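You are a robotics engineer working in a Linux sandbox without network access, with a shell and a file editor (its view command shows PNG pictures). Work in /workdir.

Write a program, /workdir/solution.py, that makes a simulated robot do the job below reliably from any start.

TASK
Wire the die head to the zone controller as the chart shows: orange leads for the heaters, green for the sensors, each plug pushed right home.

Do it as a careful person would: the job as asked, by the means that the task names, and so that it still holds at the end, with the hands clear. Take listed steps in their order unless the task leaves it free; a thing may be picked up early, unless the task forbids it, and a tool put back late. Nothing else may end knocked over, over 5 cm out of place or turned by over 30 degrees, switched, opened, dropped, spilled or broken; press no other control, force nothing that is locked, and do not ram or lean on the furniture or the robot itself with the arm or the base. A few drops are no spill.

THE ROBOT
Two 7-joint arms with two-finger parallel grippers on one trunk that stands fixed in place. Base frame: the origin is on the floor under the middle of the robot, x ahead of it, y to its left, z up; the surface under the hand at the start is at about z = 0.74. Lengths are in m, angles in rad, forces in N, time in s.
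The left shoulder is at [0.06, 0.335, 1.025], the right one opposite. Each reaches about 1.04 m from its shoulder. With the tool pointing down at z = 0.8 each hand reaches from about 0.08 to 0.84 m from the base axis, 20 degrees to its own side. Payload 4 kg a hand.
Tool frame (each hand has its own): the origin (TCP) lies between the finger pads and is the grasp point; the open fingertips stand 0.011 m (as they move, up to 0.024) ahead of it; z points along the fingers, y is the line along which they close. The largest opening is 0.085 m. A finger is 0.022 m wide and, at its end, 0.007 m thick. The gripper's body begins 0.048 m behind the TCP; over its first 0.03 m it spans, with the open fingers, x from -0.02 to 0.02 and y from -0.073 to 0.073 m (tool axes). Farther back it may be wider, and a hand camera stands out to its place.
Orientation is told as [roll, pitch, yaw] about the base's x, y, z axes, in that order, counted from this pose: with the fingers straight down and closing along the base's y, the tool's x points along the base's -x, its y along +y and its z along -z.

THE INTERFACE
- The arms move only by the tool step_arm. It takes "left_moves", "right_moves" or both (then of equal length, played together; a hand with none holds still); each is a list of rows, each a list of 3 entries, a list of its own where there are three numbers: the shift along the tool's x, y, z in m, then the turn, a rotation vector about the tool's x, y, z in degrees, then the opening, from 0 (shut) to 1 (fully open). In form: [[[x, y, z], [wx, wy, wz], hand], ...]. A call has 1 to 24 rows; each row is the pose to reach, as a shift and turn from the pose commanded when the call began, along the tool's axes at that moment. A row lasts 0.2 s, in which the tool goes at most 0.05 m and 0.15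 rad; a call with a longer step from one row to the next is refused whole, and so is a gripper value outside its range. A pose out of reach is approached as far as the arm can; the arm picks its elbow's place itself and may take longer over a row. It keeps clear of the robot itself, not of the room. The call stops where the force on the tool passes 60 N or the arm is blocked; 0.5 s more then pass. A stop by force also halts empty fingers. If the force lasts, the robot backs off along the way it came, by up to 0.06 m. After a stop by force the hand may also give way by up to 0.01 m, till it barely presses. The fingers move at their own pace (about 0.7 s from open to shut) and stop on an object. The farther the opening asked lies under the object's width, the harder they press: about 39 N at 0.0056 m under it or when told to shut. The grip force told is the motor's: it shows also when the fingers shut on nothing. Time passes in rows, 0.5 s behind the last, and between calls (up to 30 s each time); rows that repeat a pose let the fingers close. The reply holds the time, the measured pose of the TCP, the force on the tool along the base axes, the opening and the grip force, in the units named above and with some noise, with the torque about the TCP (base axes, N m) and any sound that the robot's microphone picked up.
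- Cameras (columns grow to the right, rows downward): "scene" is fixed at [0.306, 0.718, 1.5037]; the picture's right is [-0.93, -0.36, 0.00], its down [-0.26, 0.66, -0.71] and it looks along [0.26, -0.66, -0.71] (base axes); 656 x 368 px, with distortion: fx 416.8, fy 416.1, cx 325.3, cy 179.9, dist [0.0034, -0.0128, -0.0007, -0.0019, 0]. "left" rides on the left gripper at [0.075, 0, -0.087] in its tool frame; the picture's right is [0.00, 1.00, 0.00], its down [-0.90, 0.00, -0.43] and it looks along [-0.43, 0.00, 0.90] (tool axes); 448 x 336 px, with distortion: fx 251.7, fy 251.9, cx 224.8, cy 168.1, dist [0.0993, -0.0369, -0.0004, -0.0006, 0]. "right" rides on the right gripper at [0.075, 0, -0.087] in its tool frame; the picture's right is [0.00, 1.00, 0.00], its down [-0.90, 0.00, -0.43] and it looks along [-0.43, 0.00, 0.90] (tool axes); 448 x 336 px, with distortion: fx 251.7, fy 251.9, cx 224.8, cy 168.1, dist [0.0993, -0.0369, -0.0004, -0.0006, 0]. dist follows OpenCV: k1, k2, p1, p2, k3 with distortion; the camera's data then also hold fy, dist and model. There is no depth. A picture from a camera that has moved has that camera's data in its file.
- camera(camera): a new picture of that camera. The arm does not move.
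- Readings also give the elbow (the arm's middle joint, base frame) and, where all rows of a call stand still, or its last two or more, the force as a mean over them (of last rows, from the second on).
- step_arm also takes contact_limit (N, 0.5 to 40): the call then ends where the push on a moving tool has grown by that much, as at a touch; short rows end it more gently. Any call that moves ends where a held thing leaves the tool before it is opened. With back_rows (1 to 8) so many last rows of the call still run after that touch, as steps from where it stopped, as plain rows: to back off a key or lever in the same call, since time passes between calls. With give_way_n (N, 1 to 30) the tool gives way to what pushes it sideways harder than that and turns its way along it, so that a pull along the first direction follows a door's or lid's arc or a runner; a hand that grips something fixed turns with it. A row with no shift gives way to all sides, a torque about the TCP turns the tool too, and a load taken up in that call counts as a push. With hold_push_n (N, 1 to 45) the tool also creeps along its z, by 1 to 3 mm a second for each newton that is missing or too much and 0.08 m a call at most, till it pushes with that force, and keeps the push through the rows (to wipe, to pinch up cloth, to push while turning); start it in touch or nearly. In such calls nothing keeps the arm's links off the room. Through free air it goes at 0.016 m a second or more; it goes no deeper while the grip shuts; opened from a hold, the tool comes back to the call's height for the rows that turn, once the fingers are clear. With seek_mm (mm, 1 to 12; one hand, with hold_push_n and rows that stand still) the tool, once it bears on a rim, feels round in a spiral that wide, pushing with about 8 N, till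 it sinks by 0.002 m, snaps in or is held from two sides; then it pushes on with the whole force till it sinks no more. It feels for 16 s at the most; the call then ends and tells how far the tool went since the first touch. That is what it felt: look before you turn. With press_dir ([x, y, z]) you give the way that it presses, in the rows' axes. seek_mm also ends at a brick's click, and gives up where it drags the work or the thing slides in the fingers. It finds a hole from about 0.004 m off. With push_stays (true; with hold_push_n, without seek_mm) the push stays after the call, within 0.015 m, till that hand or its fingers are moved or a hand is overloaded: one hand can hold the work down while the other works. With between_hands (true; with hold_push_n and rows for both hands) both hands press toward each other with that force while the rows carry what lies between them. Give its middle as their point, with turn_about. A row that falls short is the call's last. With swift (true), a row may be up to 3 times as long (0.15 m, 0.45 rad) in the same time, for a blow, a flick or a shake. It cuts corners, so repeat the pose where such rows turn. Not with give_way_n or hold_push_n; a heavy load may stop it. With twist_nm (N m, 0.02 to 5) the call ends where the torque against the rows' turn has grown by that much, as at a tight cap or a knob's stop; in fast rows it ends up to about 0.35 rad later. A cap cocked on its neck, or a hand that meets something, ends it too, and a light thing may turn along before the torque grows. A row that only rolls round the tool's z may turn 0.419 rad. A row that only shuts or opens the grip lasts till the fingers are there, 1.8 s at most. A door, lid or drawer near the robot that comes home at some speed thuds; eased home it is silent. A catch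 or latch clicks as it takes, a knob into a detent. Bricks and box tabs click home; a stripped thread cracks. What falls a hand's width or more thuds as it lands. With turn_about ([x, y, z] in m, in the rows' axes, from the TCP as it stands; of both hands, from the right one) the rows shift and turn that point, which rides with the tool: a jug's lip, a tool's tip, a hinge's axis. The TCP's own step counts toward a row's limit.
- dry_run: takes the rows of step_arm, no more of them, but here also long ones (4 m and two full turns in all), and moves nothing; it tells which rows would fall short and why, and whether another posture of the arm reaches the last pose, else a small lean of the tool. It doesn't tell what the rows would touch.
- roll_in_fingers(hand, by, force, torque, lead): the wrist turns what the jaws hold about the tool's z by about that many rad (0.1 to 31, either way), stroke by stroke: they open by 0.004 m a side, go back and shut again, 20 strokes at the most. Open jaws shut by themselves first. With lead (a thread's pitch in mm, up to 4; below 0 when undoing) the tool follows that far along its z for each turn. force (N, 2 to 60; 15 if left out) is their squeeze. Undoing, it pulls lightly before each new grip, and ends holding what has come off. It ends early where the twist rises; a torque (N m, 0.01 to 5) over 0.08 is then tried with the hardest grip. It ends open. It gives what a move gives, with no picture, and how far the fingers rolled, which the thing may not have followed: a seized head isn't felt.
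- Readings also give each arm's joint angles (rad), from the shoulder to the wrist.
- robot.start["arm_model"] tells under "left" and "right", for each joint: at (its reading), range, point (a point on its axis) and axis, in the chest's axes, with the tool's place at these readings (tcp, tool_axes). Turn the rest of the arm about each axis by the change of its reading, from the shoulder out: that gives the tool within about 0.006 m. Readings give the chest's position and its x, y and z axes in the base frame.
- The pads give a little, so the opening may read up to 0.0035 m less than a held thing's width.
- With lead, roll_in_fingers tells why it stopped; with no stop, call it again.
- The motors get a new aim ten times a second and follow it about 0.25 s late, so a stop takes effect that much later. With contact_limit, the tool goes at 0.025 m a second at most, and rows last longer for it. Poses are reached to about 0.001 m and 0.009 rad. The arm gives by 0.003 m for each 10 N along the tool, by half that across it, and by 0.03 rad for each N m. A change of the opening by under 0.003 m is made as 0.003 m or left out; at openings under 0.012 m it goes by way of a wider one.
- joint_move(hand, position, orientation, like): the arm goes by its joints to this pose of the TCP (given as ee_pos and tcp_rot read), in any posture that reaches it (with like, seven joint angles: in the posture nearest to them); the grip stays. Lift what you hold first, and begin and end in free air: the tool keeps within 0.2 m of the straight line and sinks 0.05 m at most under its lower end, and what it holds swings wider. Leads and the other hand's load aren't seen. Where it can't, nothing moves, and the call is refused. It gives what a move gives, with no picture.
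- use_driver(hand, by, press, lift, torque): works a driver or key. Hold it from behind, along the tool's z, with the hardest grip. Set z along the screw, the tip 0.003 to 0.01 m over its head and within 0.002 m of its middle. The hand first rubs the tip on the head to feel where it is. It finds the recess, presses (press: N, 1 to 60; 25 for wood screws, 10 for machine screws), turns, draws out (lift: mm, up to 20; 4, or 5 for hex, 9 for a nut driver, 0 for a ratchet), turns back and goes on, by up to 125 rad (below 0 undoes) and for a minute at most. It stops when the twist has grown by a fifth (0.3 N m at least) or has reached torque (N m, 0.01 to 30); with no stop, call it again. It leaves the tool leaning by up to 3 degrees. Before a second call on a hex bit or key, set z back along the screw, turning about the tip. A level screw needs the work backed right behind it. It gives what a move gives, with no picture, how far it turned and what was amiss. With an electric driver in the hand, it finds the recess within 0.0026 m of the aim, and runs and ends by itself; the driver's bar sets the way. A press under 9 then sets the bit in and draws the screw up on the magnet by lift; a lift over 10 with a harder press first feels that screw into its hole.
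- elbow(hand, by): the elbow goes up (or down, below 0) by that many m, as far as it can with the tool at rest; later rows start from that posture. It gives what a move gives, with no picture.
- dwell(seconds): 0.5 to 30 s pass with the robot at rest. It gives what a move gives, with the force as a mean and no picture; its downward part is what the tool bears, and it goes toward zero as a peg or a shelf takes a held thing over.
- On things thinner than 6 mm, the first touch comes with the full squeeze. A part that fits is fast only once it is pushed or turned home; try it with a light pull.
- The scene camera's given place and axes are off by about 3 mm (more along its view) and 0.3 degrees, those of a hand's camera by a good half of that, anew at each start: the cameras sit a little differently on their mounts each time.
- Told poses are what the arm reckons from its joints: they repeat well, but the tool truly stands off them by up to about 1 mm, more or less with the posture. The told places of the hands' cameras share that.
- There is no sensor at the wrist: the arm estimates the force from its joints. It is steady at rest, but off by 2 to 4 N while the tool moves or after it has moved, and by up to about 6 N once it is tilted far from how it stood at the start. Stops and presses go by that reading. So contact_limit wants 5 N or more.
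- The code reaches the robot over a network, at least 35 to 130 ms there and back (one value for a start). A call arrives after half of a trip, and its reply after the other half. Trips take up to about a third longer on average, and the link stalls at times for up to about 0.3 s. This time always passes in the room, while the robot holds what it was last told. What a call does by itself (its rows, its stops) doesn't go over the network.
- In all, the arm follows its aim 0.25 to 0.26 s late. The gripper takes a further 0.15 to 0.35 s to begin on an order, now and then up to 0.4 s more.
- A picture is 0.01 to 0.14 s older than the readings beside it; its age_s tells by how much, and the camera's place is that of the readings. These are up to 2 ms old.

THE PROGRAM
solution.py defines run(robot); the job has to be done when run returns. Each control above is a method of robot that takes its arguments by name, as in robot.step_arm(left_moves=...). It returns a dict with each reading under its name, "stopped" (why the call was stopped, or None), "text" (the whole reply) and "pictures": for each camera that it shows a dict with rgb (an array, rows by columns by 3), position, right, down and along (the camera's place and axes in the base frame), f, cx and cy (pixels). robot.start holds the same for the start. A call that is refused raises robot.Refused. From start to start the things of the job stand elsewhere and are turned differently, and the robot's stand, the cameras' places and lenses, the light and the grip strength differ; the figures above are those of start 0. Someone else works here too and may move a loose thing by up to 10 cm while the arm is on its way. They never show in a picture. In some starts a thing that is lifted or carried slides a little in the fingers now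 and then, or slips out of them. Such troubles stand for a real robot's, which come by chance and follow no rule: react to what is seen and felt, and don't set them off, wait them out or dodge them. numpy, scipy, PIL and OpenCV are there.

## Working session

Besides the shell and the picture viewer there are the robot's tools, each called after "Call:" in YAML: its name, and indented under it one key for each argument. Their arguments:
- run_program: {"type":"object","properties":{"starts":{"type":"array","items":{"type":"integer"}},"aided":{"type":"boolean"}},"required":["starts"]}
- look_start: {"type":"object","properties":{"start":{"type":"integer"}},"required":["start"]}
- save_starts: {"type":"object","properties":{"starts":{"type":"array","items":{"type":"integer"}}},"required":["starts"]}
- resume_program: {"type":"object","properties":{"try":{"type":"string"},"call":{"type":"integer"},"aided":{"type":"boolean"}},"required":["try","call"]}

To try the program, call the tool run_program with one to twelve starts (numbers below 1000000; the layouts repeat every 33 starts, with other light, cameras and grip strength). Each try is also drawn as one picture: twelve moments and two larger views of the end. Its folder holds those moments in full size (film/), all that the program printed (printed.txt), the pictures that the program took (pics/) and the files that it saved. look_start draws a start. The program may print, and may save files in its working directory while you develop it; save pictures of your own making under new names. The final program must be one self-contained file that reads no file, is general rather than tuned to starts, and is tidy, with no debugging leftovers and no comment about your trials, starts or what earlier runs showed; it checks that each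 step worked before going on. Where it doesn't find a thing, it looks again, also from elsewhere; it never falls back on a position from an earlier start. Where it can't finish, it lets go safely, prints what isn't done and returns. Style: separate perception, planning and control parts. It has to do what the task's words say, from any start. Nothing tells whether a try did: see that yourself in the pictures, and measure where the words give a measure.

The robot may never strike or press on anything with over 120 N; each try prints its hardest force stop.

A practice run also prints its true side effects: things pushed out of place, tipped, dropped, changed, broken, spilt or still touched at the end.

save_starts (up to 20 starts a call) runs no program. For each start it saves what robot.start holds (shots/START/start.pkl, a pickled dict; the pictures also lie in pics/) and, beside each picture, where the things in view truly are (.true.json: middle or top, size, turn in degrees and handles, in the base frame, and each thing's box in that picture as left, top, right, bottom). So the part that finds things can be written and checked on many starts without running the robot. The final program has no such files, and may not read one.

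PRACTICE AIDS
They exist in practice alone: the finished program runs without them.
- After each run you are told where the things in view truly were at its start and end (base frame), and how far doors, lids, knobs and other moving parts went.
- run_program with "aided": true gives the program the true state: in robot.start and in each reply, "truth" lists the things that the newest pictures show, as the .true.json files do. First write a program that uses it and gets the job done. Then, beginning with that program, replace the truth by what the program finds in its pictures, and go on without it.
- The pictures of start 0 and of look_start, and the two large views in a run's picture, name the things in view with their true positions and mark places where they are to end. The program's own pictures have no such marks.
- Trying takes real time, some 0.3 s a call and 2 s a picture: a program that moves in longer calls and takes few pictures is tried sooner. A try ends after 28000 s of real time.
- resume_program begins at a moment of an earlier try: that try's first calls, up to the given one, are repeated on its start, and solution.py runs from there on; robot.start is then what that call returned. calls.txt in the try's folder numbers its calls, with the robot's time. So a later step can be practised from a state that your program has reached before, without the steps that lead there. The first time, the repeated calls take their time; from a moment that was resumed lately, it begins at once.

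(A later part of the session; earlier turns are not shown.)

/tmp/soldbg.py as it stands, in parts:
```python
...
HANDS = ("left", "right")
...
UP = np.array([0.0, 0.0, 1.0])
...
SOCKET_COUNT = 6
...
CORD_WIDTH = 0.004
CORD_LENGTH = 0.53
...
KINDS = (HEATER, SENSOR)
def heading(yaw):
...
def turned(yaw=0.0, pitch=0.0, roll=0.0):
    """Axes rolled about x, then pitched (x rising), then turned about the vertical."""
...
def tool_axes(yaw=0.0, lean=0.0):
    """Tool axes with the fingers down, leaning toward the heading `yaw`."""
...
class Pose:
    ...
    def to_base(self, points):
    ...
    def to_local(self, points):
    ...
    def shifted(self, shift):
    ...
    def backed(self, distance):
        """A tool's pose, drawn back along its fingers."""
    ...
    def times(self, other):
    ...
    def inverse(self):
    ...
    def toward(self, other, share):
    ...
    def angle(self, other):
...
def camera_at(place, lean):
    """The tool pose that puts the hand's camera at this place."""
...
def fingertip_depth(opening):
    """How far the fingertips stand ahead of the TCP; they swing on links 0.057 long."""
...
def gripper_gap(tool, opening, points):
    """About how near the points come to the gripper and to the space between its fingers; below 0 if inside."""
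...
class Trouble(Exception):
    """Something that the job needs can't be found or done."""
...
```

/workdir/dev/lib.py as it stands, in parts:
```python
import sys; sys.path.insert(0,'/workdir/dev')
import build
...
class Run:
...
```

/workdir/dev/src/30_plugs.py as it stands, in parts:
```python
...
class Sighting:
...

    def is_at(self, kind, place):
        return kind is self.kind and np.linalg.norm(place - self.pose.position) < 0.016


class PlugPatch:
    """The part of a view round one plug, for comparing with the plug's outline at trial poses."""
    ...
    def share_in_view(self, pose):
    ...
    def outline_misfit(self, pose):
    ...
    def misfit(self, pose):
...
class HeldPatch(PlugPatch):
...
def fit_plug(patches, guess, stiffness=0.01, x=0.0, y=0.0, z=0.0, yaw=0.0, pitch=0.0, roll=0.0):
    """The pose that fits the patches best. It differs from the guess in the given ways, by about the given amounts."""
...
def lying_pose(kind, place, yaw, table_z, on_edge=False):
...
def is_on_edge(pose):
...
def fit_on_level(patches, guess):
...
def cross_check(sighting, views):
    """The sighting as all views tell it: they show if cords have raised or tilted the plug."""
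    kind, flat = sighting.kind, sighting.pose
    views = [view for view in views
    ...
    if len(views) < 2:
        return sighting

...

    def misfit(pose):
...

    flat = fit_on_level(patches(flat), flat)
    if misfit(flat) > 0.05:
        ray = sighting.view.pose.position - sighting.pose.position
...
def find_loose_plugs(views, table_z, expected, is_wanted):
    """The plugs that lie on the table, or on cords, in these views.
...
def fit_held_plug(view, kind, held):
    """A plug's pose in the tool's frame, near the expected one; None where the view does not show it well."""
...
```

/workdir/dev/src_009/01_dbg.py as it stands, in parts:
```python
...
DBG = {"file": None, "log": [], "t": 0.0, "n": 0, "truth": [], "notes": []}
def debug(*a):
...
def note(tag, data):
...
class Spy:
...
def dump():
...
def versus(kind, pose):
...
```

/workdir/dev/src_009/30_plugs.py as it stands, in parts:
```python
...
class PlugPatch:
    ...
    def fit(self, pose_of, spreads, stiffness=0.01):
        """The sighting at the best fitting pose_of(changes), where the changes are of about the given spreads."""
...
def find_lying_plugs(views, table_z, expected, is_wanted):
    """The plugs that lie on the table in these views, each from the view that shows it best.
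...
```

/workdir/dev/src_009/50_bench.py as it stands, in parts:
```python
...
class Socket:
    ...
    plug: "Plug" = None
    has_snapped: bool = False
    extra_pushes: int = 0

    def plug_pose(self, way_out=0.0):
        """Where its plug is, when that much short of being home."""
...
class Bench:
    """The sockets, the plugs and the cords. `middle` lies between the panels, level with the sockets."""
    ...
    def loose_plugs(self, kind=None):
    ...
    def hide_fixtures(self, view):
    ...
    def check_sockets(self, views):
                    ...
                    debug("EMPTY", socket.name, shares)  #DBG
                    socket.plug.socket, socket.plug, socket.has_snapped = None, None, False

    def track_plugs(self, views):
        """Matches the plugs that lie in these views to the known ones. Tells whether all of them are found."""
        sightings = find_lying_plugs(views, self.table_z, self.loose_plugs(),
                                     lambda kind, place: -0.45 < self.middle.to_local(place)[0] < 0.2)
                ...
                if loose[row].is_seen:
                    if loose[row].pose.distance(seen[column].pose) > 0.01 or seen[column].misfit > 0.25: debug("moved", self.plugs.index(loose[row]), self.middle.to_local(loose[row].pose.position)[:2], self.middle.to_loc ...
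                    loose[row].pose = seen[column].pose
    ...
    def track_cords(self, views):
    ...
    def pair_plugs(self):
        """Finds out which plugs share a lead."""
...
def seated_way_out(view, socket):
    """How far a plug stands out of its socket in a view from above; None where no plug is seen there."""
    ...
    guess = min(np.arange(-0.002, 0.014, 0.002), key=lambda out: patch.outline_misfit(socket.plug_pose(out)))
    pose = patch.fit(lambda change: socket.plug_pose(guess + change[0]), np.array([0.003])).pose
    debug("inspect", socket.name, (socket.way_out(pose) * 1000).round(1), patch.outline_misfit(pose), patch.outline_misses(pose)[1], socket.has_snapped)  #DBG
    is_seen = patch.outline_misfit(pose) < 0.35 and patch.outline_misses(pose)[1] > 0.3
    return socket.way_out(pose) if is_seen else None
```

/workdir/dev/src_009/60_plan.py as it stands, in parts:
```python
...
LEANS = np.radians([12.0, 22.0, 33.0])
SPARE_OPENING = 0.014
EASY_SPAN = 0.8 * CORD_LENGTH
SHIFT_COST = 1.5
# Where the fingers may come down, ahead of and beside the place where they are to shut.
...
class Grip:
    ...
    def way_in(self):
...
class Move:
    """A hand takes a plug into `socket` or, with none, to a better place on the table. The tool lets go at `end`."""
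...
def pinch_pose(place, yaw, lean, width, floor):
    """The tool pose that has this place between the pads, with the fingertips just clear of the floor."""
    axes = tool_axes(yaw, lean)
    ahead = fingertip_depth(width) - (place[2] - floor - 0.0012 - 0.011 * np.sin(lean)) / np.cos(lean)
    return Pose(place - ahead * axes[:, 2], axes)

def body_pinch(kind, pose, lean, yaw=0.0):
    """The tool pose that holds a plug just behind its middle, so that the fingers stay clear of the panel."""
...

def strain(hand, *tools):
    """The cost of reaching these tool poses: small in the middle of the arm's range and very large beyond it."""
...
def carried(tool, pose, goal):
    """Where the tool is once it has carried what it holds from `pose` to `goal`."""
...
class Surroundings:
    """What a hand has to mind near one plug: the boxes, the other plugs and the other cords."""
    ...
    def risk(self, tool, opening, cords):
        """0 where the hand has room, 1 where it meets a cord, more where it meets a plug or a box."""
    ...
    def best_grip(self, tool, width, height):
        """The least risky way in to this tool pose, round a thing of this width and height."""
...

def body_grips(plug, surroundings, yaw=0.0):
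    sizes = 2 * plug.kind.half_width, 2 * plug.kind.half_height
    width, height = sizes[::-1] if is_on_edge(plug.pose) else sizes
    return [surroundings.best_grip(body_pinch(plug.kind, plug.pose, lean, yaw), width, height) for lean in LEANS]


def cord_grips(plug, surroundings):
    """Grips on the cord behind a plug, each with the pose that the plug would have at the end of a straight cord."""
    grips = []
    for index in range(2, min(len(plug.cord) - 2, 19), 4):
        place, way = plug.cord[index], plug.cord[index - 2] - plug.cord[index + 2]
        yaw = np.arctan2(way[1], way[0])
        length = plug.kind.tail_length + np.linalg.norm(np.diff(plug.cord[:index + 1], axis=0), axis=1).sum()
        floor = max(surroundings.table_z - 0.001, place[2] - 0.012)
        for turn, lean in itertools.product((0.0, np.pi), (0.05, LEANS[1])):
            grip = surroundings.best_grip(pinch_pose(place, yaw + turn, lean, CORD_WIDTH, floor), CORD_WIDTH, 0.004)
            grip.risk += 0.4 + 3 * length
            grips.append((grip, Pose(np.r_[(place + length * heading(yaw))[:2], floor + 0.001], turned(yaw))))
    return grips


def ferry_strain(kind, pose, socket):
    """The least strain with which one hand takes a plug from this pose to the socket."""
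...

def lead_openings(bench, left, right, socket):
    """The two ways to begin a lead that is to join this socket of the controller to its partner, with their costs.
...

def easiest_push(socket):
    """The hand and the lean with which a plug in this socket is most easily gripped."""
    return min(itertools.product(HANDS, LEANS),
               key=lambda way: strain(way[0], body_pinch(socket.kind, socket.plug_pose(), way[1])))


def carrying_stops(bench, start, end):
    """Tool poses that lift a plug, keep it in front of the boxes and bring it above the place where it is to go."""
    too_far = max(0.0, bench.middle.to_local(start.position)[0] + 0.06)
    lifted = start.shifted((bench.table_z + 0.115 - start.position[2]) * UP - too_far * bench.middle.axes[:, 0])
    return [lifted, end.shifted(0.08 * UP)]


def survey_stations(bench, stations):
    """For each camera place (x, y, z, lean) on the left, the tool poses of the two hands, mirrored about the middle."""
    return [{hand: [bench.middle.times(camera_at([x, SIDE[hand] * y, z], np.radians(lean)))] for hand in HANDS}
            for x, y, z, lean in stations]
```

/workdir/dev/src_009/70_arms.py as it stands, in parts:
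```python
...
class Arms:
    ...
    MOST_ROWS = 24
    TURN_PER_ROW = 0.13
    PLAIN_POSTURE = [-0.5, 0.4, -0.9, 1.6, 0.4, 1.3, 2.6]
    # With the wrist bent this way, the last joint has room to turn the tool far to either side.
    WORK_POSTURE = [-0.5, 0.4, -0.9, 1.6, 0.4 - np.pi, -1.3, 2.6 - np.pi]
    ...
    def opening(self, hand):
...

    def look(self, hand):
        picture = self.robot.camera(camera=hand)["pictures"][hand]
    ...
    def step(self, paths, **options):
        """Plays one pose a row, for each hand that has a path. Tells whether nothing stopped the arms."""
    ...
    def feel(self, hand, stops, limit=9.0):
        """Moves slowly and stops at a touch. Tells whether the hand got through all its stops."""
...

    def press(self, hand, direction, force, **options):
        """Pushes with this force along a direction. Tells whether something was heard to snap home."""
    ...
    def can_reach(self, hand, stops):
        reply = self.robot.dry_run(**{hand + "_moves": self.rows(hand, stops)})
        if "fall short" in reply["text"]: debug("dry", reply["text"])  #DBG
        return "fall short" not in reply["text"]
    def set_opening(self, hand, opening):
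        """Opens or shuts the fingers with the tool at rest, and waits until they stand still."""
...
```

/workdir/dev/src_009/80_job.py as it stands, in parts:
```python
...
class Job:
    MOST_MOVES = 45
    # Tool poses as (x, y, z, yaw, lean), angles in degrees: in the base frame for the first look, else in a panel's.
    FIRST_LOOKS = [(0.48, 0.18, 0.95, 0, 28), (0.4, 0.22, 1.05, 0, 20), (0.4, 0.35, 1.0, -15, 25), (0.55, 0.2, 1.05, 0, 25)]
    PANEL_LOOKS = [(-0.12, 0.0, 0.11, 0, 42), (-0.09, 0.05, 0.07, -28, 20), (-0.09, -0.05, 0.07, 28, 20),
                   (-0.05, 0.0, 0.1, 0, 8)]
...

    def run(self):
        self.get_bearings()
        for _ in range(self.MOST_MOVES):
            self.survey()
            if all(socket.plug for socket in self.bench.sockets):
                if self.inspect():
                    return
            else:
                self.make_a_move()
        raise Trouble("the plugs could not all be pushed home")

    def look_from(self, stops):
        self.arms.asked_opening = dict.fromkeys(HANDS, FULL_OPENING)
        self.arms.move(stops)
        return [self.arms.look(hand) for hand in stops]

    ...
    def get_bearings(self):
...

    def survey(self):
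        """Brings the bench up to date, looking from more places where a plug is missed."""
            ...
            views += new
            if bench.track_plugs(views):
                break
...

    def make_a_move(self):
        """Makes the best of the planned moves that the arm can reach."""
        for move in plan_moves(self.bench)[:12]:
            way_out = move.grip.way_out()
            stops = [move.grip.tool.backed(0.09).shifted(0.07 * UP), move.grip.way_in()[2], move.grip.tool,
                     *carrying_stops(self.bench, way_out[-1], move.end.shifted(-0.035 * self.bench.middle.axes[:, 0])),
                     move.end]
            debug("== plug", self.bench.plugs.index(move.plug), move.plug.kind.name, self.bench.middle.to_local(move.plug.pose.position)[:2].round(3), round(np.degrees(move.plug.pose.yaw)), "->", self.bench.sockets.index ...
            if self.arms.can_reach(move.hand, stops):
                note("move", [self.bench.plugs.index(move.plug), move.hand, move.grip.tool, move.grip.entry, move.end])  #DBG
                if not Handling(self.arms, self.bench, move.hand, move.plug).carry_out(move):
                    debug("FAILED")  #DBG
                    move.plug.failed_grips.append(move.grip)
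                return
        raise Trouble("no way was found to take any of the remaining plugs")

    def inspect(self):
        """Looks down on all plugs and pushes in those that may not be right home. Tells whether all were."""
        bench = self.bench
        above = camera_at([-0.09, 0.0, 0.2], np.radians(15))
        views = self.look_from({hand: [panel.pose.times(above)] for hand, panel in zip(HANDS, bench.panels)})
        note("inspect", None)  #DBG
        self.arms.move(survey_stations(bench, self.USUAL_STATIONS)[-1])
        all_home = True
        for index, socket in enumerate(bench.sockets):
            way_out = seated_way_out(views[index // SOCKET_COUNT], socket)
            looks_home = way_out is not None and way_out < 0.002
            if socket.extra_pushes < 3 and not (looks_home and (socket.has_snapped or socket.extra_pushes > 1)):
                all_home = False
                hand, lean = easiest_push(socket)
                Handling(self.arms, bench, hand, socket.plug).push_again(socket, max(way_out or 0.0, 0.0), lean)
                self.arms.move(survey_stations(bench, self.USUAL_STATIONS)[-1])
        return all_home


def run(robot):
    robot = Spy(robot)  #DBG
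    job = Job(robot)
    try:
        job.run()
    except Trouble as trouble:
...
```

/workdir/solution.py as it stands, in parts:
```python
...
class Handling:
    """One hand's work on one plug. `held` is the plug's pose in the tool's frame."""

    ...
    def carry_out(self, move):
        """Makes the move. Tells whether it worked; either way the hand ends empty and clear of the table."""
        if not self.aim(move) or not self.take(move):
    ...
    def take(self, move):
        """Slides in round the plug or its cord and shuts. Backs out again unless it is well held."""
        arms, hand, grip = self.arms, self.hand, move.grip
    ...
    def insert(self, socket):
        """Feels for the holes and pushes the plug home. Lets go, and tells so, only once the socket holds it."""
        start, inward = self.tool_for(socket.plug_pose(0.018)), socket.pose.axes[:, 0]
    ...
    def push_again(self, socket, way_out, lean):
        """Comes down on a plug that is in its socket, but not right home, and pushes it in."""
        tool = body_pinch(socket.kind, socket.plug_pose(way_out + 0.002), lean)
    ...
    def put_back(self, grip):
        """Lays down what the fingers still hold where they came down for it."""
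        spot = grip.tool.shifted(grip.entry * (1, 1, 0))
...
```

View /workdir/v/a.png

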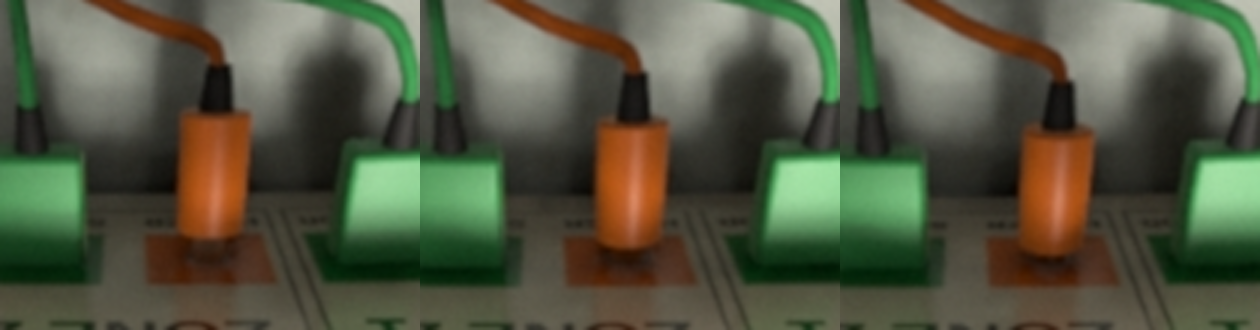

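```bash
cd /workdir && python3 - <<'E'
def sub(path, old, new, count=1):
    s=open(path).read(); assert old in s,(path,old[:60]); open(path,'w').write(s.replace(old,new,count))
def between(path, a, b, new):
    s=open(path).read(); i=s.index(a); j=s.index(b,i) if b else len(s); open(path,'w').write(s[:i]+new+s[j:])
P='dev/src/30_plugs.py'
sub(P,'if misfit(flat) > 0.05:','if misfit(flat) > 0.08:')
B='dev/src/50_bench.py'
sub(B,'''    has_snapped: bool = False
    extra_pushes: int = 0
''','''    extra_pushes: int = 0
    is_checked: bool = False
''')
sub(B,'socket.plug.socket, socket.plug, socket.has_snapped = None, None, False','socket.plug.socket, socket.plug, socket.extra_pushes = None, None, 0')
sub(B,'sightings = find_lying_plugs(','sightings = find_loose_plugs(')
sub(B,'"EDGE" * int(is_on_edge(seen[column].pose)))','"EDGE" * int(is_on_edge(seen[column].pose)), "UP %.0f %.0f" % ((seen[column].pose.position[2] - self.table_z - kind.half_height) * 1000, np.degrees(seen[column].pose.pitch)) if seen[column].pose.pitch else "")')
between(B,'    pose = patch.fit(lambda change: socket.plug_pose(guess','    return socket.way_out(pose)','''    pose = fit_plug([patch], socket.plug_pose(guess), x=0.003)
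    if abs(socket.way_out(pose)) > 0.0012 or patch.outline_misfit(pose) > 0.15: debug("inspect", socket.name, (socket.way_out(pose) * 1000).round(1), patch.outline_misfit(pose), patch.share_in_view(pose), versus(socket.kind, socket.plug_pose()))  #DBG
    is_seen = patch.outline_misfit(pose) < 0.35 and patch.share_in_view(pose) > 0.3
''')
L='dev/src/60_plan.py'
sub(L,'''EASY_SPAN = 0.8 * CORD_LENGTH
''','''EASY_SPAN, WIDEST_SPAN = 0.8 * CORD_LENGTH, 0.87 * CORD_LENGTH
''')
sub(L,'0.011 * np.sin(lean)) / np.cos(lean)','0.011 * abs(np.sin(lean))) / np.cos(lean)')
between(L,'def body_pinch','def strain','''def upright_size(kind, pose):
    """A plug's width and height as it lies."""
    size = 2 * kind.half_width, 2 * kind.half_height
    return size[::-1] if is_on_edge(pose) else size


def body_pinch(kind, pose, lean, yaw=0.0):
    """The tool pose that holds a plug just behind its middle, so that the fingers stay clear of the panel."""
    width, height = upright_size(kind, pose)
    place = pose.to_base([-0.004, 0.0, 0.0])
    return pinch_pose(place, pose.yaw + yaw, lean + pose.pitch * np.cos(yaw), width, place[2] - height / 2)


def thumb_pose(socket, way_out, lean):
    """The tool pose in which the fingertips, astride the boot, touch the back of a plug in this socket."""
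    axes = tool_axes(socket.pose.yaw, lean)
    back = socket.plug_pose(way_out).to_base([-socket.kind.half_length, 0.0, -0.002])
    return Pose(back - axes @ (-0.011, 0.0, fingertip_depth(THUMB_OPENING)), axes)


''')
sub(L,'SPARE_OPENING = 0.014\n','SPARE_OPENING = 0.014\nTHUMB_OPENING = 0.011\n')
between(L,'def body_grips','def ferry_strain','''def body_grips(plug, surroundings, yaw=0.0):
    return [surroundings.best_grip(body_pinch(plug.kind, plug.pose, lean, yaw), *upright_size(plug.kind, plug.pose))
            for lean in LEANS]


def cord_grips(plug, surroundings):
    """Grips on the cord behind a plug, each with the cord's pose there and the length of cord to the plug."""
    grips = []
    for index in range(2, min(len(plug.cord) - 2, 19), 4):
        place, way = plug.cord[index], plug.cord[index - 2] - plug.cord[index + 2]
        yaw = np.arctan2(way[1], way[0])
        length = plug.kind.tail_length + np.linalg.norm(np.diff(plug.cord[:index + 1], axis=0), axis=1).sum()
        floor = max(surroundings.table_z - 0.001, place[2] - 0.012)
        for turn, lean in itertools.product((0.0, np.pi), (0.05, LEANS[1])):
            grip = surroundings.best_grip(pinch_pose(place, yaw + turn, lean, CORD_WIDTH, floor), CORD_WIDTH, 0.004)
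            grips.append((grip, Pose(np.r_[place[:2], floor], turned(yaw)), length))
    return grips


''')
between(L,'def lead_openings','def easiest_push','''def lead_openings(bench, lead, socket):
    """The ways to begin a lead that is to join this socket to its partner.

    Each is a plug, its socket, the strain of taking it there, and the further cost for the whole lead. The first
    plug should not drag its partner along, nor cross it, since the twisted cord would lift the partner.
    """
    openings = []
    for (plug, other), goal in itertools.product(itertools.permutations(lead), (socket, socket.partner)):
        side = np.sign(bench.across(plug.pose) - bench.across(other.pose))
        crossing = np.clip(1.0 - side * (bench.across(goal.pose) - bench.across(other.pose)) / 0.05, 0.0, 1.0)
        ends_twisted = side * (bench.across(goal.pose) - bench.across(goal.partner.pose)) < 0
        drag = max(0.0, goal.plug_pose().distance(other.pose) - EASY_SPAN)
        ways = plug.pose.distance(goal.pose) ** 2 + other.pose.distance(goal.partner.pose) ** 2
        cost = 2.5 * crossing + 0.4 * ends_twisted + 15 * drag + 2 * ways
        openings.append((plug, goal, min(ferry_strain(plug.kind, plug.pose, goal), 2.5),
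                         cost + min(ferry_strain(plug.kind, other.pose, goal.partner), 2.5)))
    return openings


def next_connections(bench):
    """The plugs that may go in next, each with its socket and a cost.

    A begun lead is finished first. The others follow from the middle outward, since finished cords hang there.
    """
    paired = [plug for plug in bench.loose_plugs() if plug.partner]
    connections = [(plug, plug.partner.socket.partner, -0.7) for plug in paired if plug.partner.socket]
    for kind in KINDS:
        leads = [(plug, plug.partner) for plug in paired if plug.kind is kind and not plug.partner.socket
                 and bench.across(plug.pose) > bench.across(plug.partner.pose)]
        free = [socket for socket in bench.sockets[:SOCKET_COUNT]
                if socket.kind is kind and not socket.plug and not socket.partner.plug]
        openings = [[lead_openings(bench, lead, socket) for socket in free] for lead in leads]
        costs = [[min(first + further for _, _, first, further in ways) for ways in row] for row in openings]
        for row, column in zip(*linear_sum_assignment(np.reshape(costs, (len(leads), len(free))))):
            off_middle = abs(np.mean([bench.across(plug.pose) for plug in leads[row]]))
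            least = min(further for *_, further in openings[row][column])
            connections += [(plug, goal, further - least + 3 * off_middle)
                            for plug, goal, _, further in openings[row][column] if further < least + 3]
    return connections


def place_cost(bench, plug, socket, surroundings, pose):
    """How awkward it would be to take a plug on from this pose to its socket."""
    span = pose.distance(plug.partner.pose)
    is_twisted = ((bench.across(pose) - bench.across(plug.partner.pose))
                  * (bench.across(socket.pose) - bench.across(socket.partner.pose)) < 0)
    tool = body_pinch(plug.kind, pose, LEANS[0])
    return (2 * pose.distance(plug.pose) + ferry_strain(plug.kind, pose, socket) + 0.3 * is_twisted
            + 6 * max(0.0, span - EASY_SPAN) + 100 * (span > WIDEST_SPAN)
            + min(surroundings.risk(tool, 2 * plug.kind.half_width + 0.03, surroundings.cords), 3.0))


def pulling_moves(bench, plug, socket, surroundings):
    """Moves that draw an awkwardly lying plug along the table by its cord."""
    moves = []
    for grip, cord, length in cord_grips(plug, surroundings):
        pulls = []
        for turn, distance in itertools.product((-0.6, 0.0, 0.6) if grip.risk < 100 else (), (0.06, 0.1, 0.15)):
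            way = heading(cord.yaw + turn)
            goal = Pose(np.r_[(cord.position - distance * way)[:2], bench.table_z + 0.004], turned(cord.yaw + turn))
            end = carried(grip.tool, cord, goal)
            if (bench.middle.to_local(goal.position)[0] > -0.32
                    and goal.distance(plug.partner.pose) + length < WIDEST_SPAN + 0.04):
                pose = lying_pose(plug.kind, goal.position + length * way, goal.yaw, bench.table_z)
                in_the_way = np.mean([surroundings.risk(grip.tool.toward(end, share).shifted(0.012 * UP), CORD_WIDTH,
                                                        surroundings.cords) for share in (0.4, 0.7, 1.0)])
                pulls.append((0.3 * abs(turn) + in_the_way + place_cost(bench, plug, socket, surroundings, pose), end))
        for hand in HANDS if pulls else ():
            cost, end = min(((cost + strain(hand, grip.tool, end), end) for cost, end in pulls), key=lambda way: way[0])
            moves.append(Move(plug, hand, grip, end, None, cost + grip.risk + 0.4 + 3 * length))
    return moves


def relaying_moves(bench, plug, socket, surroundings):
    """Moves that lift an awkwardly lying plug to a better place. One that stands on edge is tipped over there."""
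    grid = itertools.product(np.arange(-0.25, -0.07, 0.035), np.arange(-0.45, 0.46, 0.03))
    poses = [lying_pose(plug.kind, bench.middle.to_base([x, y, 0.0]), bench.middle.yaw, bench.table_z) for x, y in grid]
    places = sorted(((place_cost(bench, plug, socket, surroundings, pose), pose) for pose in poses
                     if pose.distance(plug.pose) > 0.04), key=lambda place: place[0])[:20]
    held = Pose(plug.pose.position, turned(plug.pose.yaw, plug.pose.pitch))
    rolls, rise = ((-0.72, 0.72), 0.018) if is_on_edge(plug.pose) else ((0.0,), 0.0)
    moves = []
    for grip in body_grips(plug, surroundings) + body_grips(plug, surroundings, np.pi):
        ends = [(cost + 0.3 * abs(yaw),
                 carried(grip.tool, held, Pose(pose.position + rise * UP, turned(pose.yaw + yaw, roll=roll))))
                for (cost, pose), yaw, roll in itertools.product(places, (0.0, -1.2, 1.2), rolls)]
        for hand in HANDS if grip.risk < 100 else ():
            cost, end = min(((cost + strain(hand, grip.tool, end), end) for cost, end in ends), key=lambda way: way[0])
            moves.append(Move(plug, hand, grip, end, None, cost + grip.risk))
    return moves


def plan_moves(bench):
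    """The sensible next moves, the most promising first."""
    moves = []
    for plug, socket, order_cost in sorted(next_connections(bench), key=lambda connection: connection[2]):
        if len(moves) > 12 and order_cost > min(move.cost for move in moves) + 1.0:
            break
        surroundings = Surroundings(bench, plug)
        options = []
        for grip, hand in itertools.product([] if is_on_edge(plug.pose) else body_grips(plug, surroundings), HANDS):
            end = carried(grip.tool, Pose(plug.pose.position, turned(plug.pose.yaw, plug.pose.pitch)),
                          socket.plug_pose())
            options.append(Move(plug, hand, grip, end, socket, grip.risk + strain(hand, grip.tool, end)))
        if plug.failed_grips or min((move.cost for move in options), default=np.inf) > SHIFT_COST:
            options += relaying_moves(bench, plug, socket, surroundings)
            options += [] if is_on_edge(plug.pose) and not plug.failed_grips and options else pulling_moves(
                bench, plug, socket, surroundings)
        for move in options:
            alike = sum(0.3 + 0.5 * (np.linalg.norm(failed.entry - move.grip.entry) < 0.01)
                        for failed in plug.failed_grips if failed.tool.distance(move.grip.tool) < 0.02)
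            move.cost += order_cost + alike + 0.2 * len(plug.failed_grips) + 3 * (not plug.is_seen)
            move.cost += 0.0 if move.socket else 0.5 * plug.times_shifted
        moves += options
    return sorted((move for move in moves if move.cost < 20), key=lambda move: move.cost)


''')
between(L,'def easiest_push','def survey_stations','''def easiest_push(socket):
    """The hand and the lean with which a plug in this socket is most easily pushed."""
    return min(itertools.product(HANDS, LEANS), key=lambda way: strain(way[0], thumb_pose(socket, 0.0, way[1])))


def lifted(bench, tool):
    """The pose above this one at which a plug is carried, in front of the boxes."""
    too_far = max(0.0, bench.middle.to_local(tool.position)[0] + 0.06)
    return tool.shifted((bench.table_z + 0.115 - tool.position[2]) * UP - too_far * bench.middle.axes[:, 0])


def route(bench, move):
    """The tool poses by which a move takes what it holds to just short of its end."""
    way_out = move.grip.way_out()
    if move.grip.is_on_cord:
        return [*way_out[:2], move.end.shifted(0.012 * UP)]
    if move.socket:
        over_end = move.end.shifted(0.08 * UP - 0.035 * move.socket.pose.axes[:, 0])
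        return [*way_out, lifted(bench, way_out[-1]), over_end]
    return [*way_out, lifted(bench, way_out[-1]), lifted(bench, move.end), move.end.shifted(0.02 * UP)]


''')
A='dev/src/70_arms.py'
sub(A,'''    def look(self, hand):''','''    def force(self, hand):
        return np.array(self.reading[hand + "_force"])

    def has_heard_snap(self):
        return any(sound in str(self.reading.get("heard")) for sound in ("snap", "click"))

    def look(self, hand):''')
between(A,'    def press(self','    def is_at','''    def seek(self, hand, direction, spiral):
        """Presses lightly along a direction and feels round for a hole. Tells whether something snapped home."""
        tool = self.tool(hand)
        self.step({hand: [tool] * 8}, hold_push_n=14.0, seek_mm=spiral, press_dir=(direction @ tool.axes).tolist())
        return self.has_heard_snap()

    def push(self, hand, direction, axes, farthest):
        """Pushes firmly along a direction, then eases off. Tells whether something snapped home.

        The arm yields under the load, so each step turns the tool back to `axes` and gives way to side forces.
        """
        start = aim = self.tool(hand)
        idle, has_snapped = self.force(hand), False
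        fingertips = np.array([0.0, 0.0, 0.02])
        for _ in range(14):
            tool, load = self.tool(hand), self.force(hand) - idle
            missing = (self.SEATING_PUSH if has_snapped else self.HARDEST_PUSH) + load @ direction
            debug("   push", ((tool.position - start.position) * 1000).round(1), load.round(0), round(tool.angle(Pose(tool.position, axes)), 3), self.opening(hand), has_snapped) if VERBOSE else None  #DBG
            if missing < 2.0 or (tool.position - start.position) @ direction > farthest:
                break
            shift = min(0.0025, missing / 5000) * direction + (load - (load @ direction) * direction) / 10000
            goal = Pose(tool.to_base(fingertips) + shift - axes @ fingertips, axes)
            aim = aim.times(tool.inverse()).times(goal)
            if not self.step({hand: [goal]}):
                return has_snapped or self.has_heard_snap()
            has_snapped |= self.has_heard_snap()
        tool = self.tool(hand)
        debug("pushed", ((tool.position - start.position) * 1000).round(1), (self.force(hand) - idle).round(0), has_snapped)  #DBG
        self.move({hand: [tool.times(aim.inverse()).times(tool)]}, 0.005)
        debug("   eased", ((self.tool(hand).position - start.position) * 1000).round(1), (self.force(hand) - idle).round(0)) if VERBOSE else None  #DBG
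        return has_snapped or self.has_heard_snap()

''')
sub(A,'''    TURN_PER_ROW = 0.13
''','''    TURN_PER_ROW = 0.13
    SEATING_PUSH, HARDEST_PUSH = 22.0, 42.0
''')
sub('dev/src/01_dbg.py','DBG = {','VERBOSE = True\nDBG = {')
E
cat > dev/src/75_handle.py <<'E'
# ----------------------------------------------------------------------------------------------------------------------
# Control: handling a plug
# ----------------------------------------------------------------------------------------------------------------------

class Handling:
    """One hand's work on one plug. `held` is the plug's pose in the tool's frame."""

    MOST_TUG = 8.0

    def __init__(self, arms, bench, hand, plug):
        self.arms, self.bench, self.hand, self.plug = arms, bench, hand, plug
        self.held = None

    @property
    def tool(self):
        return self.arms.tool(self.hand)

    def go(self, *stops, pace=0.045, **options):
        return self.arms.move({self.hand: list(stops)}, pace, **options)

    def tool_for(self, pose):
        return pose.times(self.held.inverse())

    def carry_out(self, move):
        """Makes the move. Tells whether it worked; either way the hand ends empty and clear of the table."""
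        if not self.aim(move) or not self.take(move):
            return False
        if self.carry(move):
            if not move.socket:
                self.plug.pose = carried(self.plug.pose, move.grip.tool, move.end)
                self.plug.times_shifted += 1
                self.put_down(move.end)
                return True
            if self.insert(move.socket):
                return True
        self.put_back(move.grip)
        return False

    def aim(self, move):
        """Looks at the plug from close by and sets the grip right. Tells whether it is worth trying."""
        plug, over = self.plug, move.grip.tool.backed(0.09)
        self.arms.asked_opening[self.hand] = move.grip.width + SPARE_OPENING
        if not self.go(over.shifted(0.06 * UP), over):
            return False
        if move.grip.is_on_cord:
            return True
        view = self.arms.look(self.hand)
        note("aim", [plug.kind, plug.pose])  #DBG
        self.bench.hide_fixtures(view)
        patch = PlugPatch(view, plug.kind, plug.pose.position)
        pose = fit_on_level([patch], plug.pose)
        debug("aim", round(patch.misfit(pose), 2), round(pose.distance(plug.pose) * 1000, 1), round(np.degrees(pose.angle(plug.pose))), versus(plug.kind, pose))  #DBG
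        if patch.misfit(pose) > 0.45 or pose.distance(plug.pose) > 0.01 or pose.angle(plug.pose) > 0.3:
            return bool(plug.failed_grips)
        move.grip.tool, plug.pose = carried(move.grip.tool, plug.pose, pose), pose
        return True

    def take(self, move):
        """Slides in round the plug or its cord and shuts. Backs out again unless it is well held."""
        arms, hand, grip = self.arms, self.hand, move.grip
        above, near, entry, across, bottom = grip.way_in()
        if self.go(above, near) and arms.feel(hand, [entry, across]):
            arms.feel(hand, [bottom])
        debug("down", ((self.tool.position - bottom.position) * 1000).round(1))  #DBG
        if self.tool.distance(bottom) < 0.0045:
            arms.set_opening(hand, 0.0)
            debug("shut", arms.opening(hand))  #DBG
            if self.is_holding(grip.width) and (not move.socket or self.note_hold()):
                return True
            arms.set_opening(hand, grip.width + SPARE_OPENING)
        if self.tool.position[2] < entry.position[2] + 0.003:
            self.go(self.tool.shifted((entry.position[2] - self.tool.position[2]) * UP), entry, pace=0.015)
        self.withdraw()
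        return False

    def is_holding(self, width):
        return -0.0041 < self.arms.opening(self.hand) - width < 0.002

    def note_hold(self):
        """Works out how the plug sits now that the fingers have centred it. Tells whether it is well held."""
        tool, pose = self.tool, self.plug.pose
        self.held = Pose(tool.to_local(pose.position) * (1, 0, 1), tool.axes.T @ turned(tool.yaw + np.pi, pose.pitch))
        return self.check_hold()

    def check_hold(self):
        """Notes how far the plug has slid or tipped in the fingers. Tells whether it is still well held."""
        if not self.is_holding(2 * self.plug.kind.half_width):
            return False
        view = self.arms.look(self.hand)
        note("held", [self.plug.kind, self.held])  #DBG
        self.held = fit_held_plug(view, self.plug.kind, self.held) or self.held
        return -0.014 < self.held.position[0] < 0.005

    def carry(self, move):
        """Follows the move's route. Where other cords may be caught, it goes slowly and stops at a tug."""
        stops = route(self.bench, move)
        if move.grip.risk > 0.05 or move.grip.is_on_cord or self.plug.failed_grips or self.plug.pose.pitch:
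            return self.go(*stops, pace=0.025, contact_limit=self.MOST_TUG)
        return self.go(*stops[:3], pace=0.015) and self.go(*stops[3:], pace=0.035)

    def insert(self, socket):
        """Feels for the holes and pushes the plug home. Lets go, and tells so, only once the socket holds it."""
        arms, hand, inward = self.arms, self.hand, socket.pose.axes[:, 0]
        for spiral in (5, 10):
            if not self.check_hold() or not self.present(socket):
                break
            has_snapped = arms.seek(hand, inward, spiral)
            short, *beside = socket.plug_pose().to_local(self.tool.times(self.held).position) * (-1, 1, 1)
            debug("seek", spiral, (np.r_[short, beside] * 1000).round(1), has_snapped)  #DBG
            if has_snapped or short < 0.009:
                has_snapped |= arms.push(hand, inward, self.tool_for(socket.pose).axes, short + 0.003)
                if has_snapped or short < 0.008 and np.linalg.norm(beside) < 0.003:
                    socket.plug, self.plug.socket, self.plug.pose = self.plug, socket, socket.plug_pose()
                    self.let_go()
                    if not has_snapped:
                        self.push_from_behind(socket, max(short, 0.0), np.clip(self.lean(), LEANS[0], LEANS[-1]))
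                    self.withdraw()
                    return True
            self.go(self.tool.shifted(-0.02 * inward), pace=0.008)
        self.go(lifted(self.bench, self.tool), pace=0.025)
        return False

    def present(self, socket):
        """Brings the pins to just in front of the holes, unless the hand would meet the panel with this hold."""
        gap = gripper_gap(self.tool_for(socket.plug_pose(0.006)), self.arms.opening(self.hand), self.bench.box_points)
        start = self.tool_for(socket.plug_pose(0.018))
        return (gap > 0.001 and self.go(self.tool_for(socket.plug_pose(0.022)).shifted(0.02 * UP), pace=0.025)
                and self.arms.feel(self.hand, [start], limit=12.0)
                and (self.tool.distance(start) < 0.0007 or self.go(start, pace=0.01)))

    def lean(self):
        return np.arccos(-self.tool.axes[2, 2])

    def push_from_behind(self, socket, way_out, lean):
        """From just above, sets the fingertips behind a plug that stands out of its socket and pushes it home."""
        arms, hand = self.arms, self.hand
        behind = thumb_pose(socket, way_out + 0.004, lean)
        self.go(self.tool.backed(0.025), behind.backed(0.02), pace=0.02)
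        arms.set_opening(hand, THUMB_OPENING)
        arms.feel(hand, [behind])
        debug("thumb", socket.name, ((self.tool.position - behind.position) * 1000).round(1), arms.opening(hand))  #DBG
        if self.tool.distance(behind) < 0.004:
            arms.push(hand, socket.pose.axes[:, 0], behind.axes, way_out + 0.008)
            self.go(self.tool.shifted(-0.003 * socket.pose.axes[:, 0]))
        socket.extra_pushes += 1

    def push_again(self, socket, way_out, lean):
        """Comes down on a plug that is in its socket, but not right home, and pushes it in."""
        self.arms.asked_opening[self.hand] = THUMB_OPENING + 0.004
        behind = thumb_pose(socket, way_out + 0.004, lean)
        self.go(behind.backed(0.06).shifted(0.06 * UP), behind.backed(0.03))
        self.push_from_behind(socket, way_out, lean)
        self.withdraw()

    def put_back(self, grip):
        """Lays down what the fingers still hold where they came down for it."""
        spot = grip.tool.shifted(grip.entry * (1, 1, 0))
        if self.arms.opening(self.hand) < 0.001:
            if not grip.is_on_cord:
                self.plug.pose = Pose(np.r_[self.tool.position[:2], self.plug.pose.position[2]], self.plug.pose.axes)
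            self.withdraw()
            return
        is_far = np.linalg.norm((self.tool.position - spot.position)[:2]) > 0.07 and not grip.is_on_cord
        self.go(*[lifted(self.bench, spot)] * int(is_far), spot.backed(0.02), pace=0.03)
        self.put_down(spot)

    def put_down(self, tool):
        self.arms.feel(self.hand, [tool.shifted(0.0005 * UP)])
        self.let_go()
        self.withdraw()

    def let_go(self):
        self.arms.set_opening(self.hand, self.arms.opening(self.hand) + 0.012)

    def withdraw(self):
        clear = self.tool.backed(0.06)
        self.go(clear, clear.shifted(0.06 * UP - 0.025 * self.bench.middle.axes[:, 0]), pace=0.025)


E
python3 - <<'E'
def sub(path, old, new, count=1):
    s=open(path).read(); assert old in s,(path,old[:60]); open(path,'w').write(s.replace(old,new,count))
def between(path, a, b, new):
    s=open(path).read(); i=s.index(a); j=s.index(b,i) if b else len(s); open(path,'w').write(s[:i]+new+s[j:])
J='/workdir/dev/src/80_job.py'
sub(J,'    MOST_MOVES = 45\n','    MOST_MOVES, MOST_IDLE_LOOKS, MOST_EXTRA_PUSHES = 60, 3, 4\n    MOST_MOVES = 24  #DBG\n')
sub(J,'''    FIRST_LOOKS = [(0.48, 0.18, 0.95, 0, 28), (0.4, 0.22, 1.05, 0, 20), (0.4, 0.35, 1.0, -15, 25), (0.55, 0.2, 1.05, 0, 25)]''','''    FIRST_LOOKS = [(0.48, 0.18, 0.95, 0, 28), (0.4, 0.22, 1.05, 0, 20), (0.4, 0.35, 1.0, -15, 25),
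                   (0.55, 0.2, 1.05, 0, 25)]''')
between(J,'    def run(self):','    def look_from','''    def run(self):
        self.get_bearings()
        idle_looks = 0
        for _ in range(self.MOST_MOVES):
            self.survey(thorough=idle_looks > 0)
            if all(socket.plug for socket in self.bench.sockets):
                if self.inspect():
                    return
            else:
                idle_looks = 0 if self.make_a_move() else idle_looks + 1
                if idle_looks == self.MOST_IDLE_LOOKS:
                    raise Trouble("none of the remaining plugs can be found and reached")
        raise Trouble("too many tries have failed")

''')
sub(J,'''    def survey(self):''','''    def survey(self, thorough):''')
sub(J,'            if bench.track_plugs(views):','            if bench.track_plugs(views) and not thorough:')
between(J,'    def make_a_move',None,'''    def make_a_move(self):
        """Tries the best of the planned moves that the arm can reach. Tells whether there was one."""
        for move in plan_moves(self.bench)[:30]:
            grip = move.grip
            stops = [grip.tool.backed(0.09).shifted(0.06 * UP), grip.way_in()[2], grip.tool,
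                     *route(self.bench, move), move.end]
            debug("== plug", self.bench.plugs.index(move.plug), move.plug.kind.name, self.bench.middle.to_local(move.plug.pose.position)[:2].round(3), round(np.degrees(move.plug.pose.yaw)), "->", self.bench.sockets.index(move.socket) if move.socket else self.bench.middle.to_local(move.end.position)[:2].round(3), move.hand, "lean", round(np.degrees(np.arccos(-move.grip.tool.axes[2, 2]))), "entry", (turned(-move.grip.tool.yaw - np.pi) @ move.grip.entry * 1000).round()[:2] + 0, "CORD" * move.grip.is_on_cord, "risk %.2f cost %.2f" % (move.grip.risk, move.cost))  #DBG
            if self.arms.can_reach(move.hand, stops):
                note("move", [self.bench.plugs.index(move.plug), move.hand, move.grip.tool, move.grip.entry, move.end])  #DBG
                if not Handling(self.arms, self.bench, move.hand, move.plug).carry_out(move):
                    debug("FAILED")  #DBG
                    move.plug.failed_grips.append(grip)
                return True
        return False

    def inspect(self):
        """Looks down on all plugs and pushes in those that may not be right home. Tells whether none was left."""
        bench = self.bench
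        above = camera_at([-0.09, 0.0, 0.2], np.radians(15))
        views = self.look_from({hand: [panel.pose.times(above)] for hand, panel in zip(HANDS, bench.panels)})
        note("inspect", None)  #DBG
        self.wait()
        none_left = True
        for index, socket in enumerate(bench.sockets):
            way_out = seated_way_out(views[index // SOCKET_COUNT], socket)
            socket.is_checked = socket.extra_pushes > 0 if way_out is None else way_out < 0.0022
            if socket.extra_pushes == 0 and index in TEST_PUSH: socket.is_checked = False  #DBG
            if not socket.is_checked and socket.extra_pushes < self.MOST_EXTRA_PUSHES:
                none_left = False
                hand, lean = easiest_push(socket)
                Handling(self.arms, bench, hand, socket.plug).push_again(socket, max(way_out or 0.0, 0.0), lean)
                self.wait()
        return none_left

    def wait(self):
        self.arms.move(survey_stations(self.bench, self.USUAL_STATIONS)[-1])

    def let_go_safely(self):
        """Lays down whatever a hand still holds, and clears the hands away."""
        for hand in HANDS if self.bench else ():
            handling = Handling(self.arms, self.bench, hand, None)
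            if self.arms.asked_opening[hand] == 0.0:
                over = lifted(self.bench, handling.tool)
                handling.go(over, pace=0.025, contact_limit=Handling.MOST_TUG)
                handling.put_down(over.shifted(-0.085 * UP))
            elif handling.tool.position[2] < self.bench.table_z + 0.15:
                handling.withdraw()

    def undone(self):
        """What is left of the job, in words."""
        if not self.bench:
            return ["no lead is plugged in"]
        return [f"the plug in {socket.name} is not known to be right home" if socket.plug else f"{socket.name} is empty"
                for socket in self.bench.sockets if not (socket.plug and socket.is_checked)]


def run(robot):
    robot = Spy(robot)  #DBG
    job = Job(robot)
    try:
        job.run()
    except (Trouble, robot.Refused) as trouble:
        print("Stopped:", trouble)
        job.let_go_safely()
    except Exception:  #DBG
        debug(traceback.format_exc()); print(traceback.format_exc()[-300:])  #DBG
    dump()  #DBG
    print("fails", sum(len(p.failed_grips) for p in job.bench.plugs), "shifts", sum(p.times_shifted for p in job.bench.plugs), "extra pushes", sum(s.extra_pushes for s in job.bench.sockets))  #DBG
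    undone = job.undone()
    print("Not done: " + "; ".join(undone) if undone else "All plugs are home.")
''')
sub('/workdir/dev/src/01_dbg.py','VERBOSE = True','VERBOSE = True\nTEST_PUSH = (2, 7)')
sub('/workdir/dev/src/70_arms.py','debug("dry", reply["text"])','debug("dry", reply["text"].replace("posture", "pose")[:150])')
E
python3 dev/build.py; cat > /tmp/t1.py <<'E'
import sys; sys.path.insert(0,'/workdir/dev')
from lib import *
import time,soldbg
soldbg.DBG['file']='off'
for s in map(int,sys.argv[1:]):
    r=Run('008_start%d'%s)
    b=Bench(r.panels,[(0,1),(1,0),(2,2)])
    V=[r.view(n) for n in r.cams[-6:]]
    for v in V: b.hide_fixtures(v)
    t=time.time(); ok=b.track_plugs(V); t1=time.time(); b.track_cords(V); t2=time.time(); b.pair_plugs()
    out=[];T=0
    for k in range(16):
        t3=time.time(); M=plan_moves(b); T=max(T,time.time()-t3)
        if not M: break
        m=M[0]; p=m.plug
        out.append('%s%+.2f>%s%s%d(%.1f)'%(p.kind.name[0],b.across(p.pose),b.sockets.index(m.socket) if m.socket else 'CORD'*m.grip.is_on_cord+str(b.middle.to_local(m.end.position)[:2].round(2)),m.hand[0],round(np.degrees(np.arccos(-m.grip.tool.axes[2,2]))),m.cost))
        if m.socket:
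            m.socket.plug,p.socket,p.pose=p,m.socket,m.socket.plug_pose()
            pts=b.cords[p.kind]; b.cords[p.kind]=pts[cKDTree(p.cord).query(pts)[0]>0.012]
        else:
            old=p.pose; p.pose=carried(m.end,Pose(np.zeros(3),np.eye(3)),Pose(np.zeros(3),np.eye(3))).times(m.grip.tool.inverse()).times(p.pose); p.pose=lying_pose(p.kind,p.pose.position,p.pose.yaw,b.table_z); p.times_shifted+=1
            pts=b.cords[p.kind]; b.cords[p.kind]=pts[cKDTree(p.cord).query(pts)[0]>0.012]; p.cord=p.pose.to_base(old.to_local(p.cord))
    print(s,ok,len(b.plugs),'t %.1f %.1f %.1f'%(t1-t,t2-t1,T),' '.join(out))
E
python3 /tmp/t1.py 2 3 4 5 6 7 > /tmp/o1 2>&1 & sleep 1; python3 /tmp/t1.py 8 9 13 14 18 19 >/tmp/o2 2>&1; wait; cat /tmp/o1 /tmp/o2
```

```text
1707 lines
2 True 12 t 1.3 1.2 1.3 h+0.13>0l12(0.7) h+0.04>8r12(-0.1) s-0.11>7r12(0.8) s-0.03>3l12(0.2) s+0.26>1l12(1.2) s+0.18>9r12(-0.1) h-0.26>10r12(1.3) h-0.17>4r12(-0.0) s-0.33>5r12(1.6) s-0.40>11r12(-0.2) h+0.37>2l12(1.7) h+0.45>6l12(-0.1)
3 True 12 t 1.3 1.3 1.1 s-0.02>1l12(0.7) s-0.10>9r12(-0.3) h+0.03>8r12(0.7) h+0.11>0l12(0.3) s+0.16>7r12(1.2) s+0.24>3l12(-0.2) h-0.23>10r12(1.5) h-0.15>4l12(0.1) s-0.33>5r12(1.6) s-0.41>11r12(-0.2) h+0.35>2l22(1.9) h+0.44>6l12(-0.2)
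4 True 12 t 1.2 1.3 4.0 s-0.02>1l12(0.8) s-0.11>9r12(-0.2) h+0.12>0l12(1.0) h+0.03>8r12(0.1) s+0.17>7r12(1.3) s+0.25>3l12(0.1) h-0.17>10l12(1.4) h-0.09>4l12(0.9) h+0.39>2l12(1.8) h+0.47>6l12(-0.2) s-0.43>11r12(3.7) s-0.36>CORD[-0.1  -0.23]r3(2.1) s-0.38>[-0.07 -0.27]r12(1.7) s-0.27>CORD[-0.12 -0.18]r3(2.0) s-0.22>5l12(-0.1)
5 True 12 t 2.0 1.4 2.5 h+0.03>8r12(0.7) h+0.12>0l12(-0.2) s-0.09>7r12(1.1) s-0.01>3l12(0.6) s+0.25>1l12(1.1) s+0.16>9r12(-0.1) h-0.15>4l12(1.6) h-0.23>10r12(0.8) h+0.36>2l12(1.7) h+0.43>6l12(0.1) s-0.30>5r12(1.8) s-0.38>11r12(0.2)
6 True 12 t 1.0 1.5 9.7 h+0.11>0r12(0.8) h+0.02>8l12(-0.2) s-0.03>7l12(0.9) s+0.06>3l12(0.9) s+0.24>1r12(1.2) s+0.16>9r12(1.0) h-0.23>10r12(1.8) h-0.15>4l12(-0.2) h+0.35>CORD[-0.13  0.32]l3(3.7) h+0.35>2r22(1.8) h+0.43>6l12(-0.2) s-0.44>11r12(3.8) s-0.35>CORD[-0.13 -0.41]r3(2.1) s-0.35>5r12(0.1)
7 True 12 t 1.4 1.7 3.7 s-0.04>3l12(0.8) s-0.12>7l29(0.5) h+0.03>8r12(1.0) h+0.12>0l12(0.1) s+0.24>1l12(1.3) s+0.16>9r12(-0.1) h-0.19>4l12(1.4) h-0.28>10r12(0.0) s-0.33>11r12(1.6) s-0.42>5r12(-0.1) h+0.38>CORD[-0.12  0.33]l3(3.2) h+0.36>2l12(1.7) h+0.46>6l12(-0.2)
8 True 12 t 1.5 1.2 2.8 h+0.04>8r12(0.7) h+0.12>0l12(-0.3) s+0.26>1r12(1.2) s+0.17>9r12(-0.2) s-0.09>7l12(1.4) s-0.00>3l12(0.5) h-0.15>4l12(1.6) h-0.24>10r12(0.4) s-0.32>11r12(1.9) s-0.40>5r12(0.1) h+0.36>CORD[-0.09  0.34]l3(3.2) h+0.35>2l12(1.7) h+0.45>6l12(-0.2)
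9 True 12 t 1.3 1.1 5.6 s+0.06>3l12(0.6) s-0.02>7r12(0.8) h+0.12>8r12(1.2) h+0.21>0l12(0.1) s+0.25>1l12(1.1) s+0.16>9r12(-0.1) h-0.17>4l12(1.3) h-0.25>10r12(0.0) s-0.33>11r12(1.6) s-0.41>5r12(-0.1) h+0.36>2l33(2.1) h+0.44>6l12(-0.1)
13 True 12 t 1.3 1.2 5.1 s-0.02>1l12(0.7) s-0.10>9r12(-0.2) h+0.03>8r12(0.8) h+0.11>0l12(-0.2) h-0.18>4l12(1.2) h-0.27>10r12(-0.2) s+0.17>7l12(1.3) s+0.25>3l12(0.9) s-0.35>CORD[-0.14 -0.37]r3(3.5) s-0.36>11r12(1.7) s-0.43>5r12(-0.1) h+0.43>2l12(3.7) h+0.35>CORD[-0.24  0.3 ]l3(3.4) h+0.26>6l12(0.1)
14 True 12 t 1.7 1.3 7.1 s-0.10>9r12(0.7) s-0.01>1l12(0.2) h+0.04>8r12(0.8) h+0.12>0l12(-0.0) h-0.26>10r12(1.3) h-0.17>4r12(-0.1) s+0.17>7l12(1.3) s+0.26>3l12(-0.2) s-0.21>5l12(1.6) s-0.29>11r12(1.9) h+0.35>CORD[-0.11  0.32]l3(3.1) h+0.33>2l12(1.6) h+0.43>6l12(-0.1)
18 True 12 t 1.4 1.9 3.3 s-0.10>9r12(0.7) s-0.01>1l12(-0.1) h+0.04>8r12(0.8) h+0.13>0l12(-0.2) h-0.18>4l12(1.2) h-0.27>10r12(1.4) s+0.17>7l12(1.6) s+0.25>3l12(-0.2) s-0.31>5r22(1.7) s-0.37>11r12(-0.2) h+0.37>2l12(1.7) h+0.46>6l12(-0.2)
19 True 12 t 1.4 1.1 3.3 h+0.07>0l12(0.5) h-0.02>8r12(-0.2) s+0.08>3l12(1.1) s-0.01>7r12(0.8) s+0.26>1l12(1.2) s+0.18>9r12(-0.2) h-0.19>4r12(1.4) h-0.26>10r12(-0.2) h+0.38>2l12(1.7) h+0.46>6l12(-0.1) s-0.33>11r12(1.9) s-0.42>5r12(-0.1)
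```

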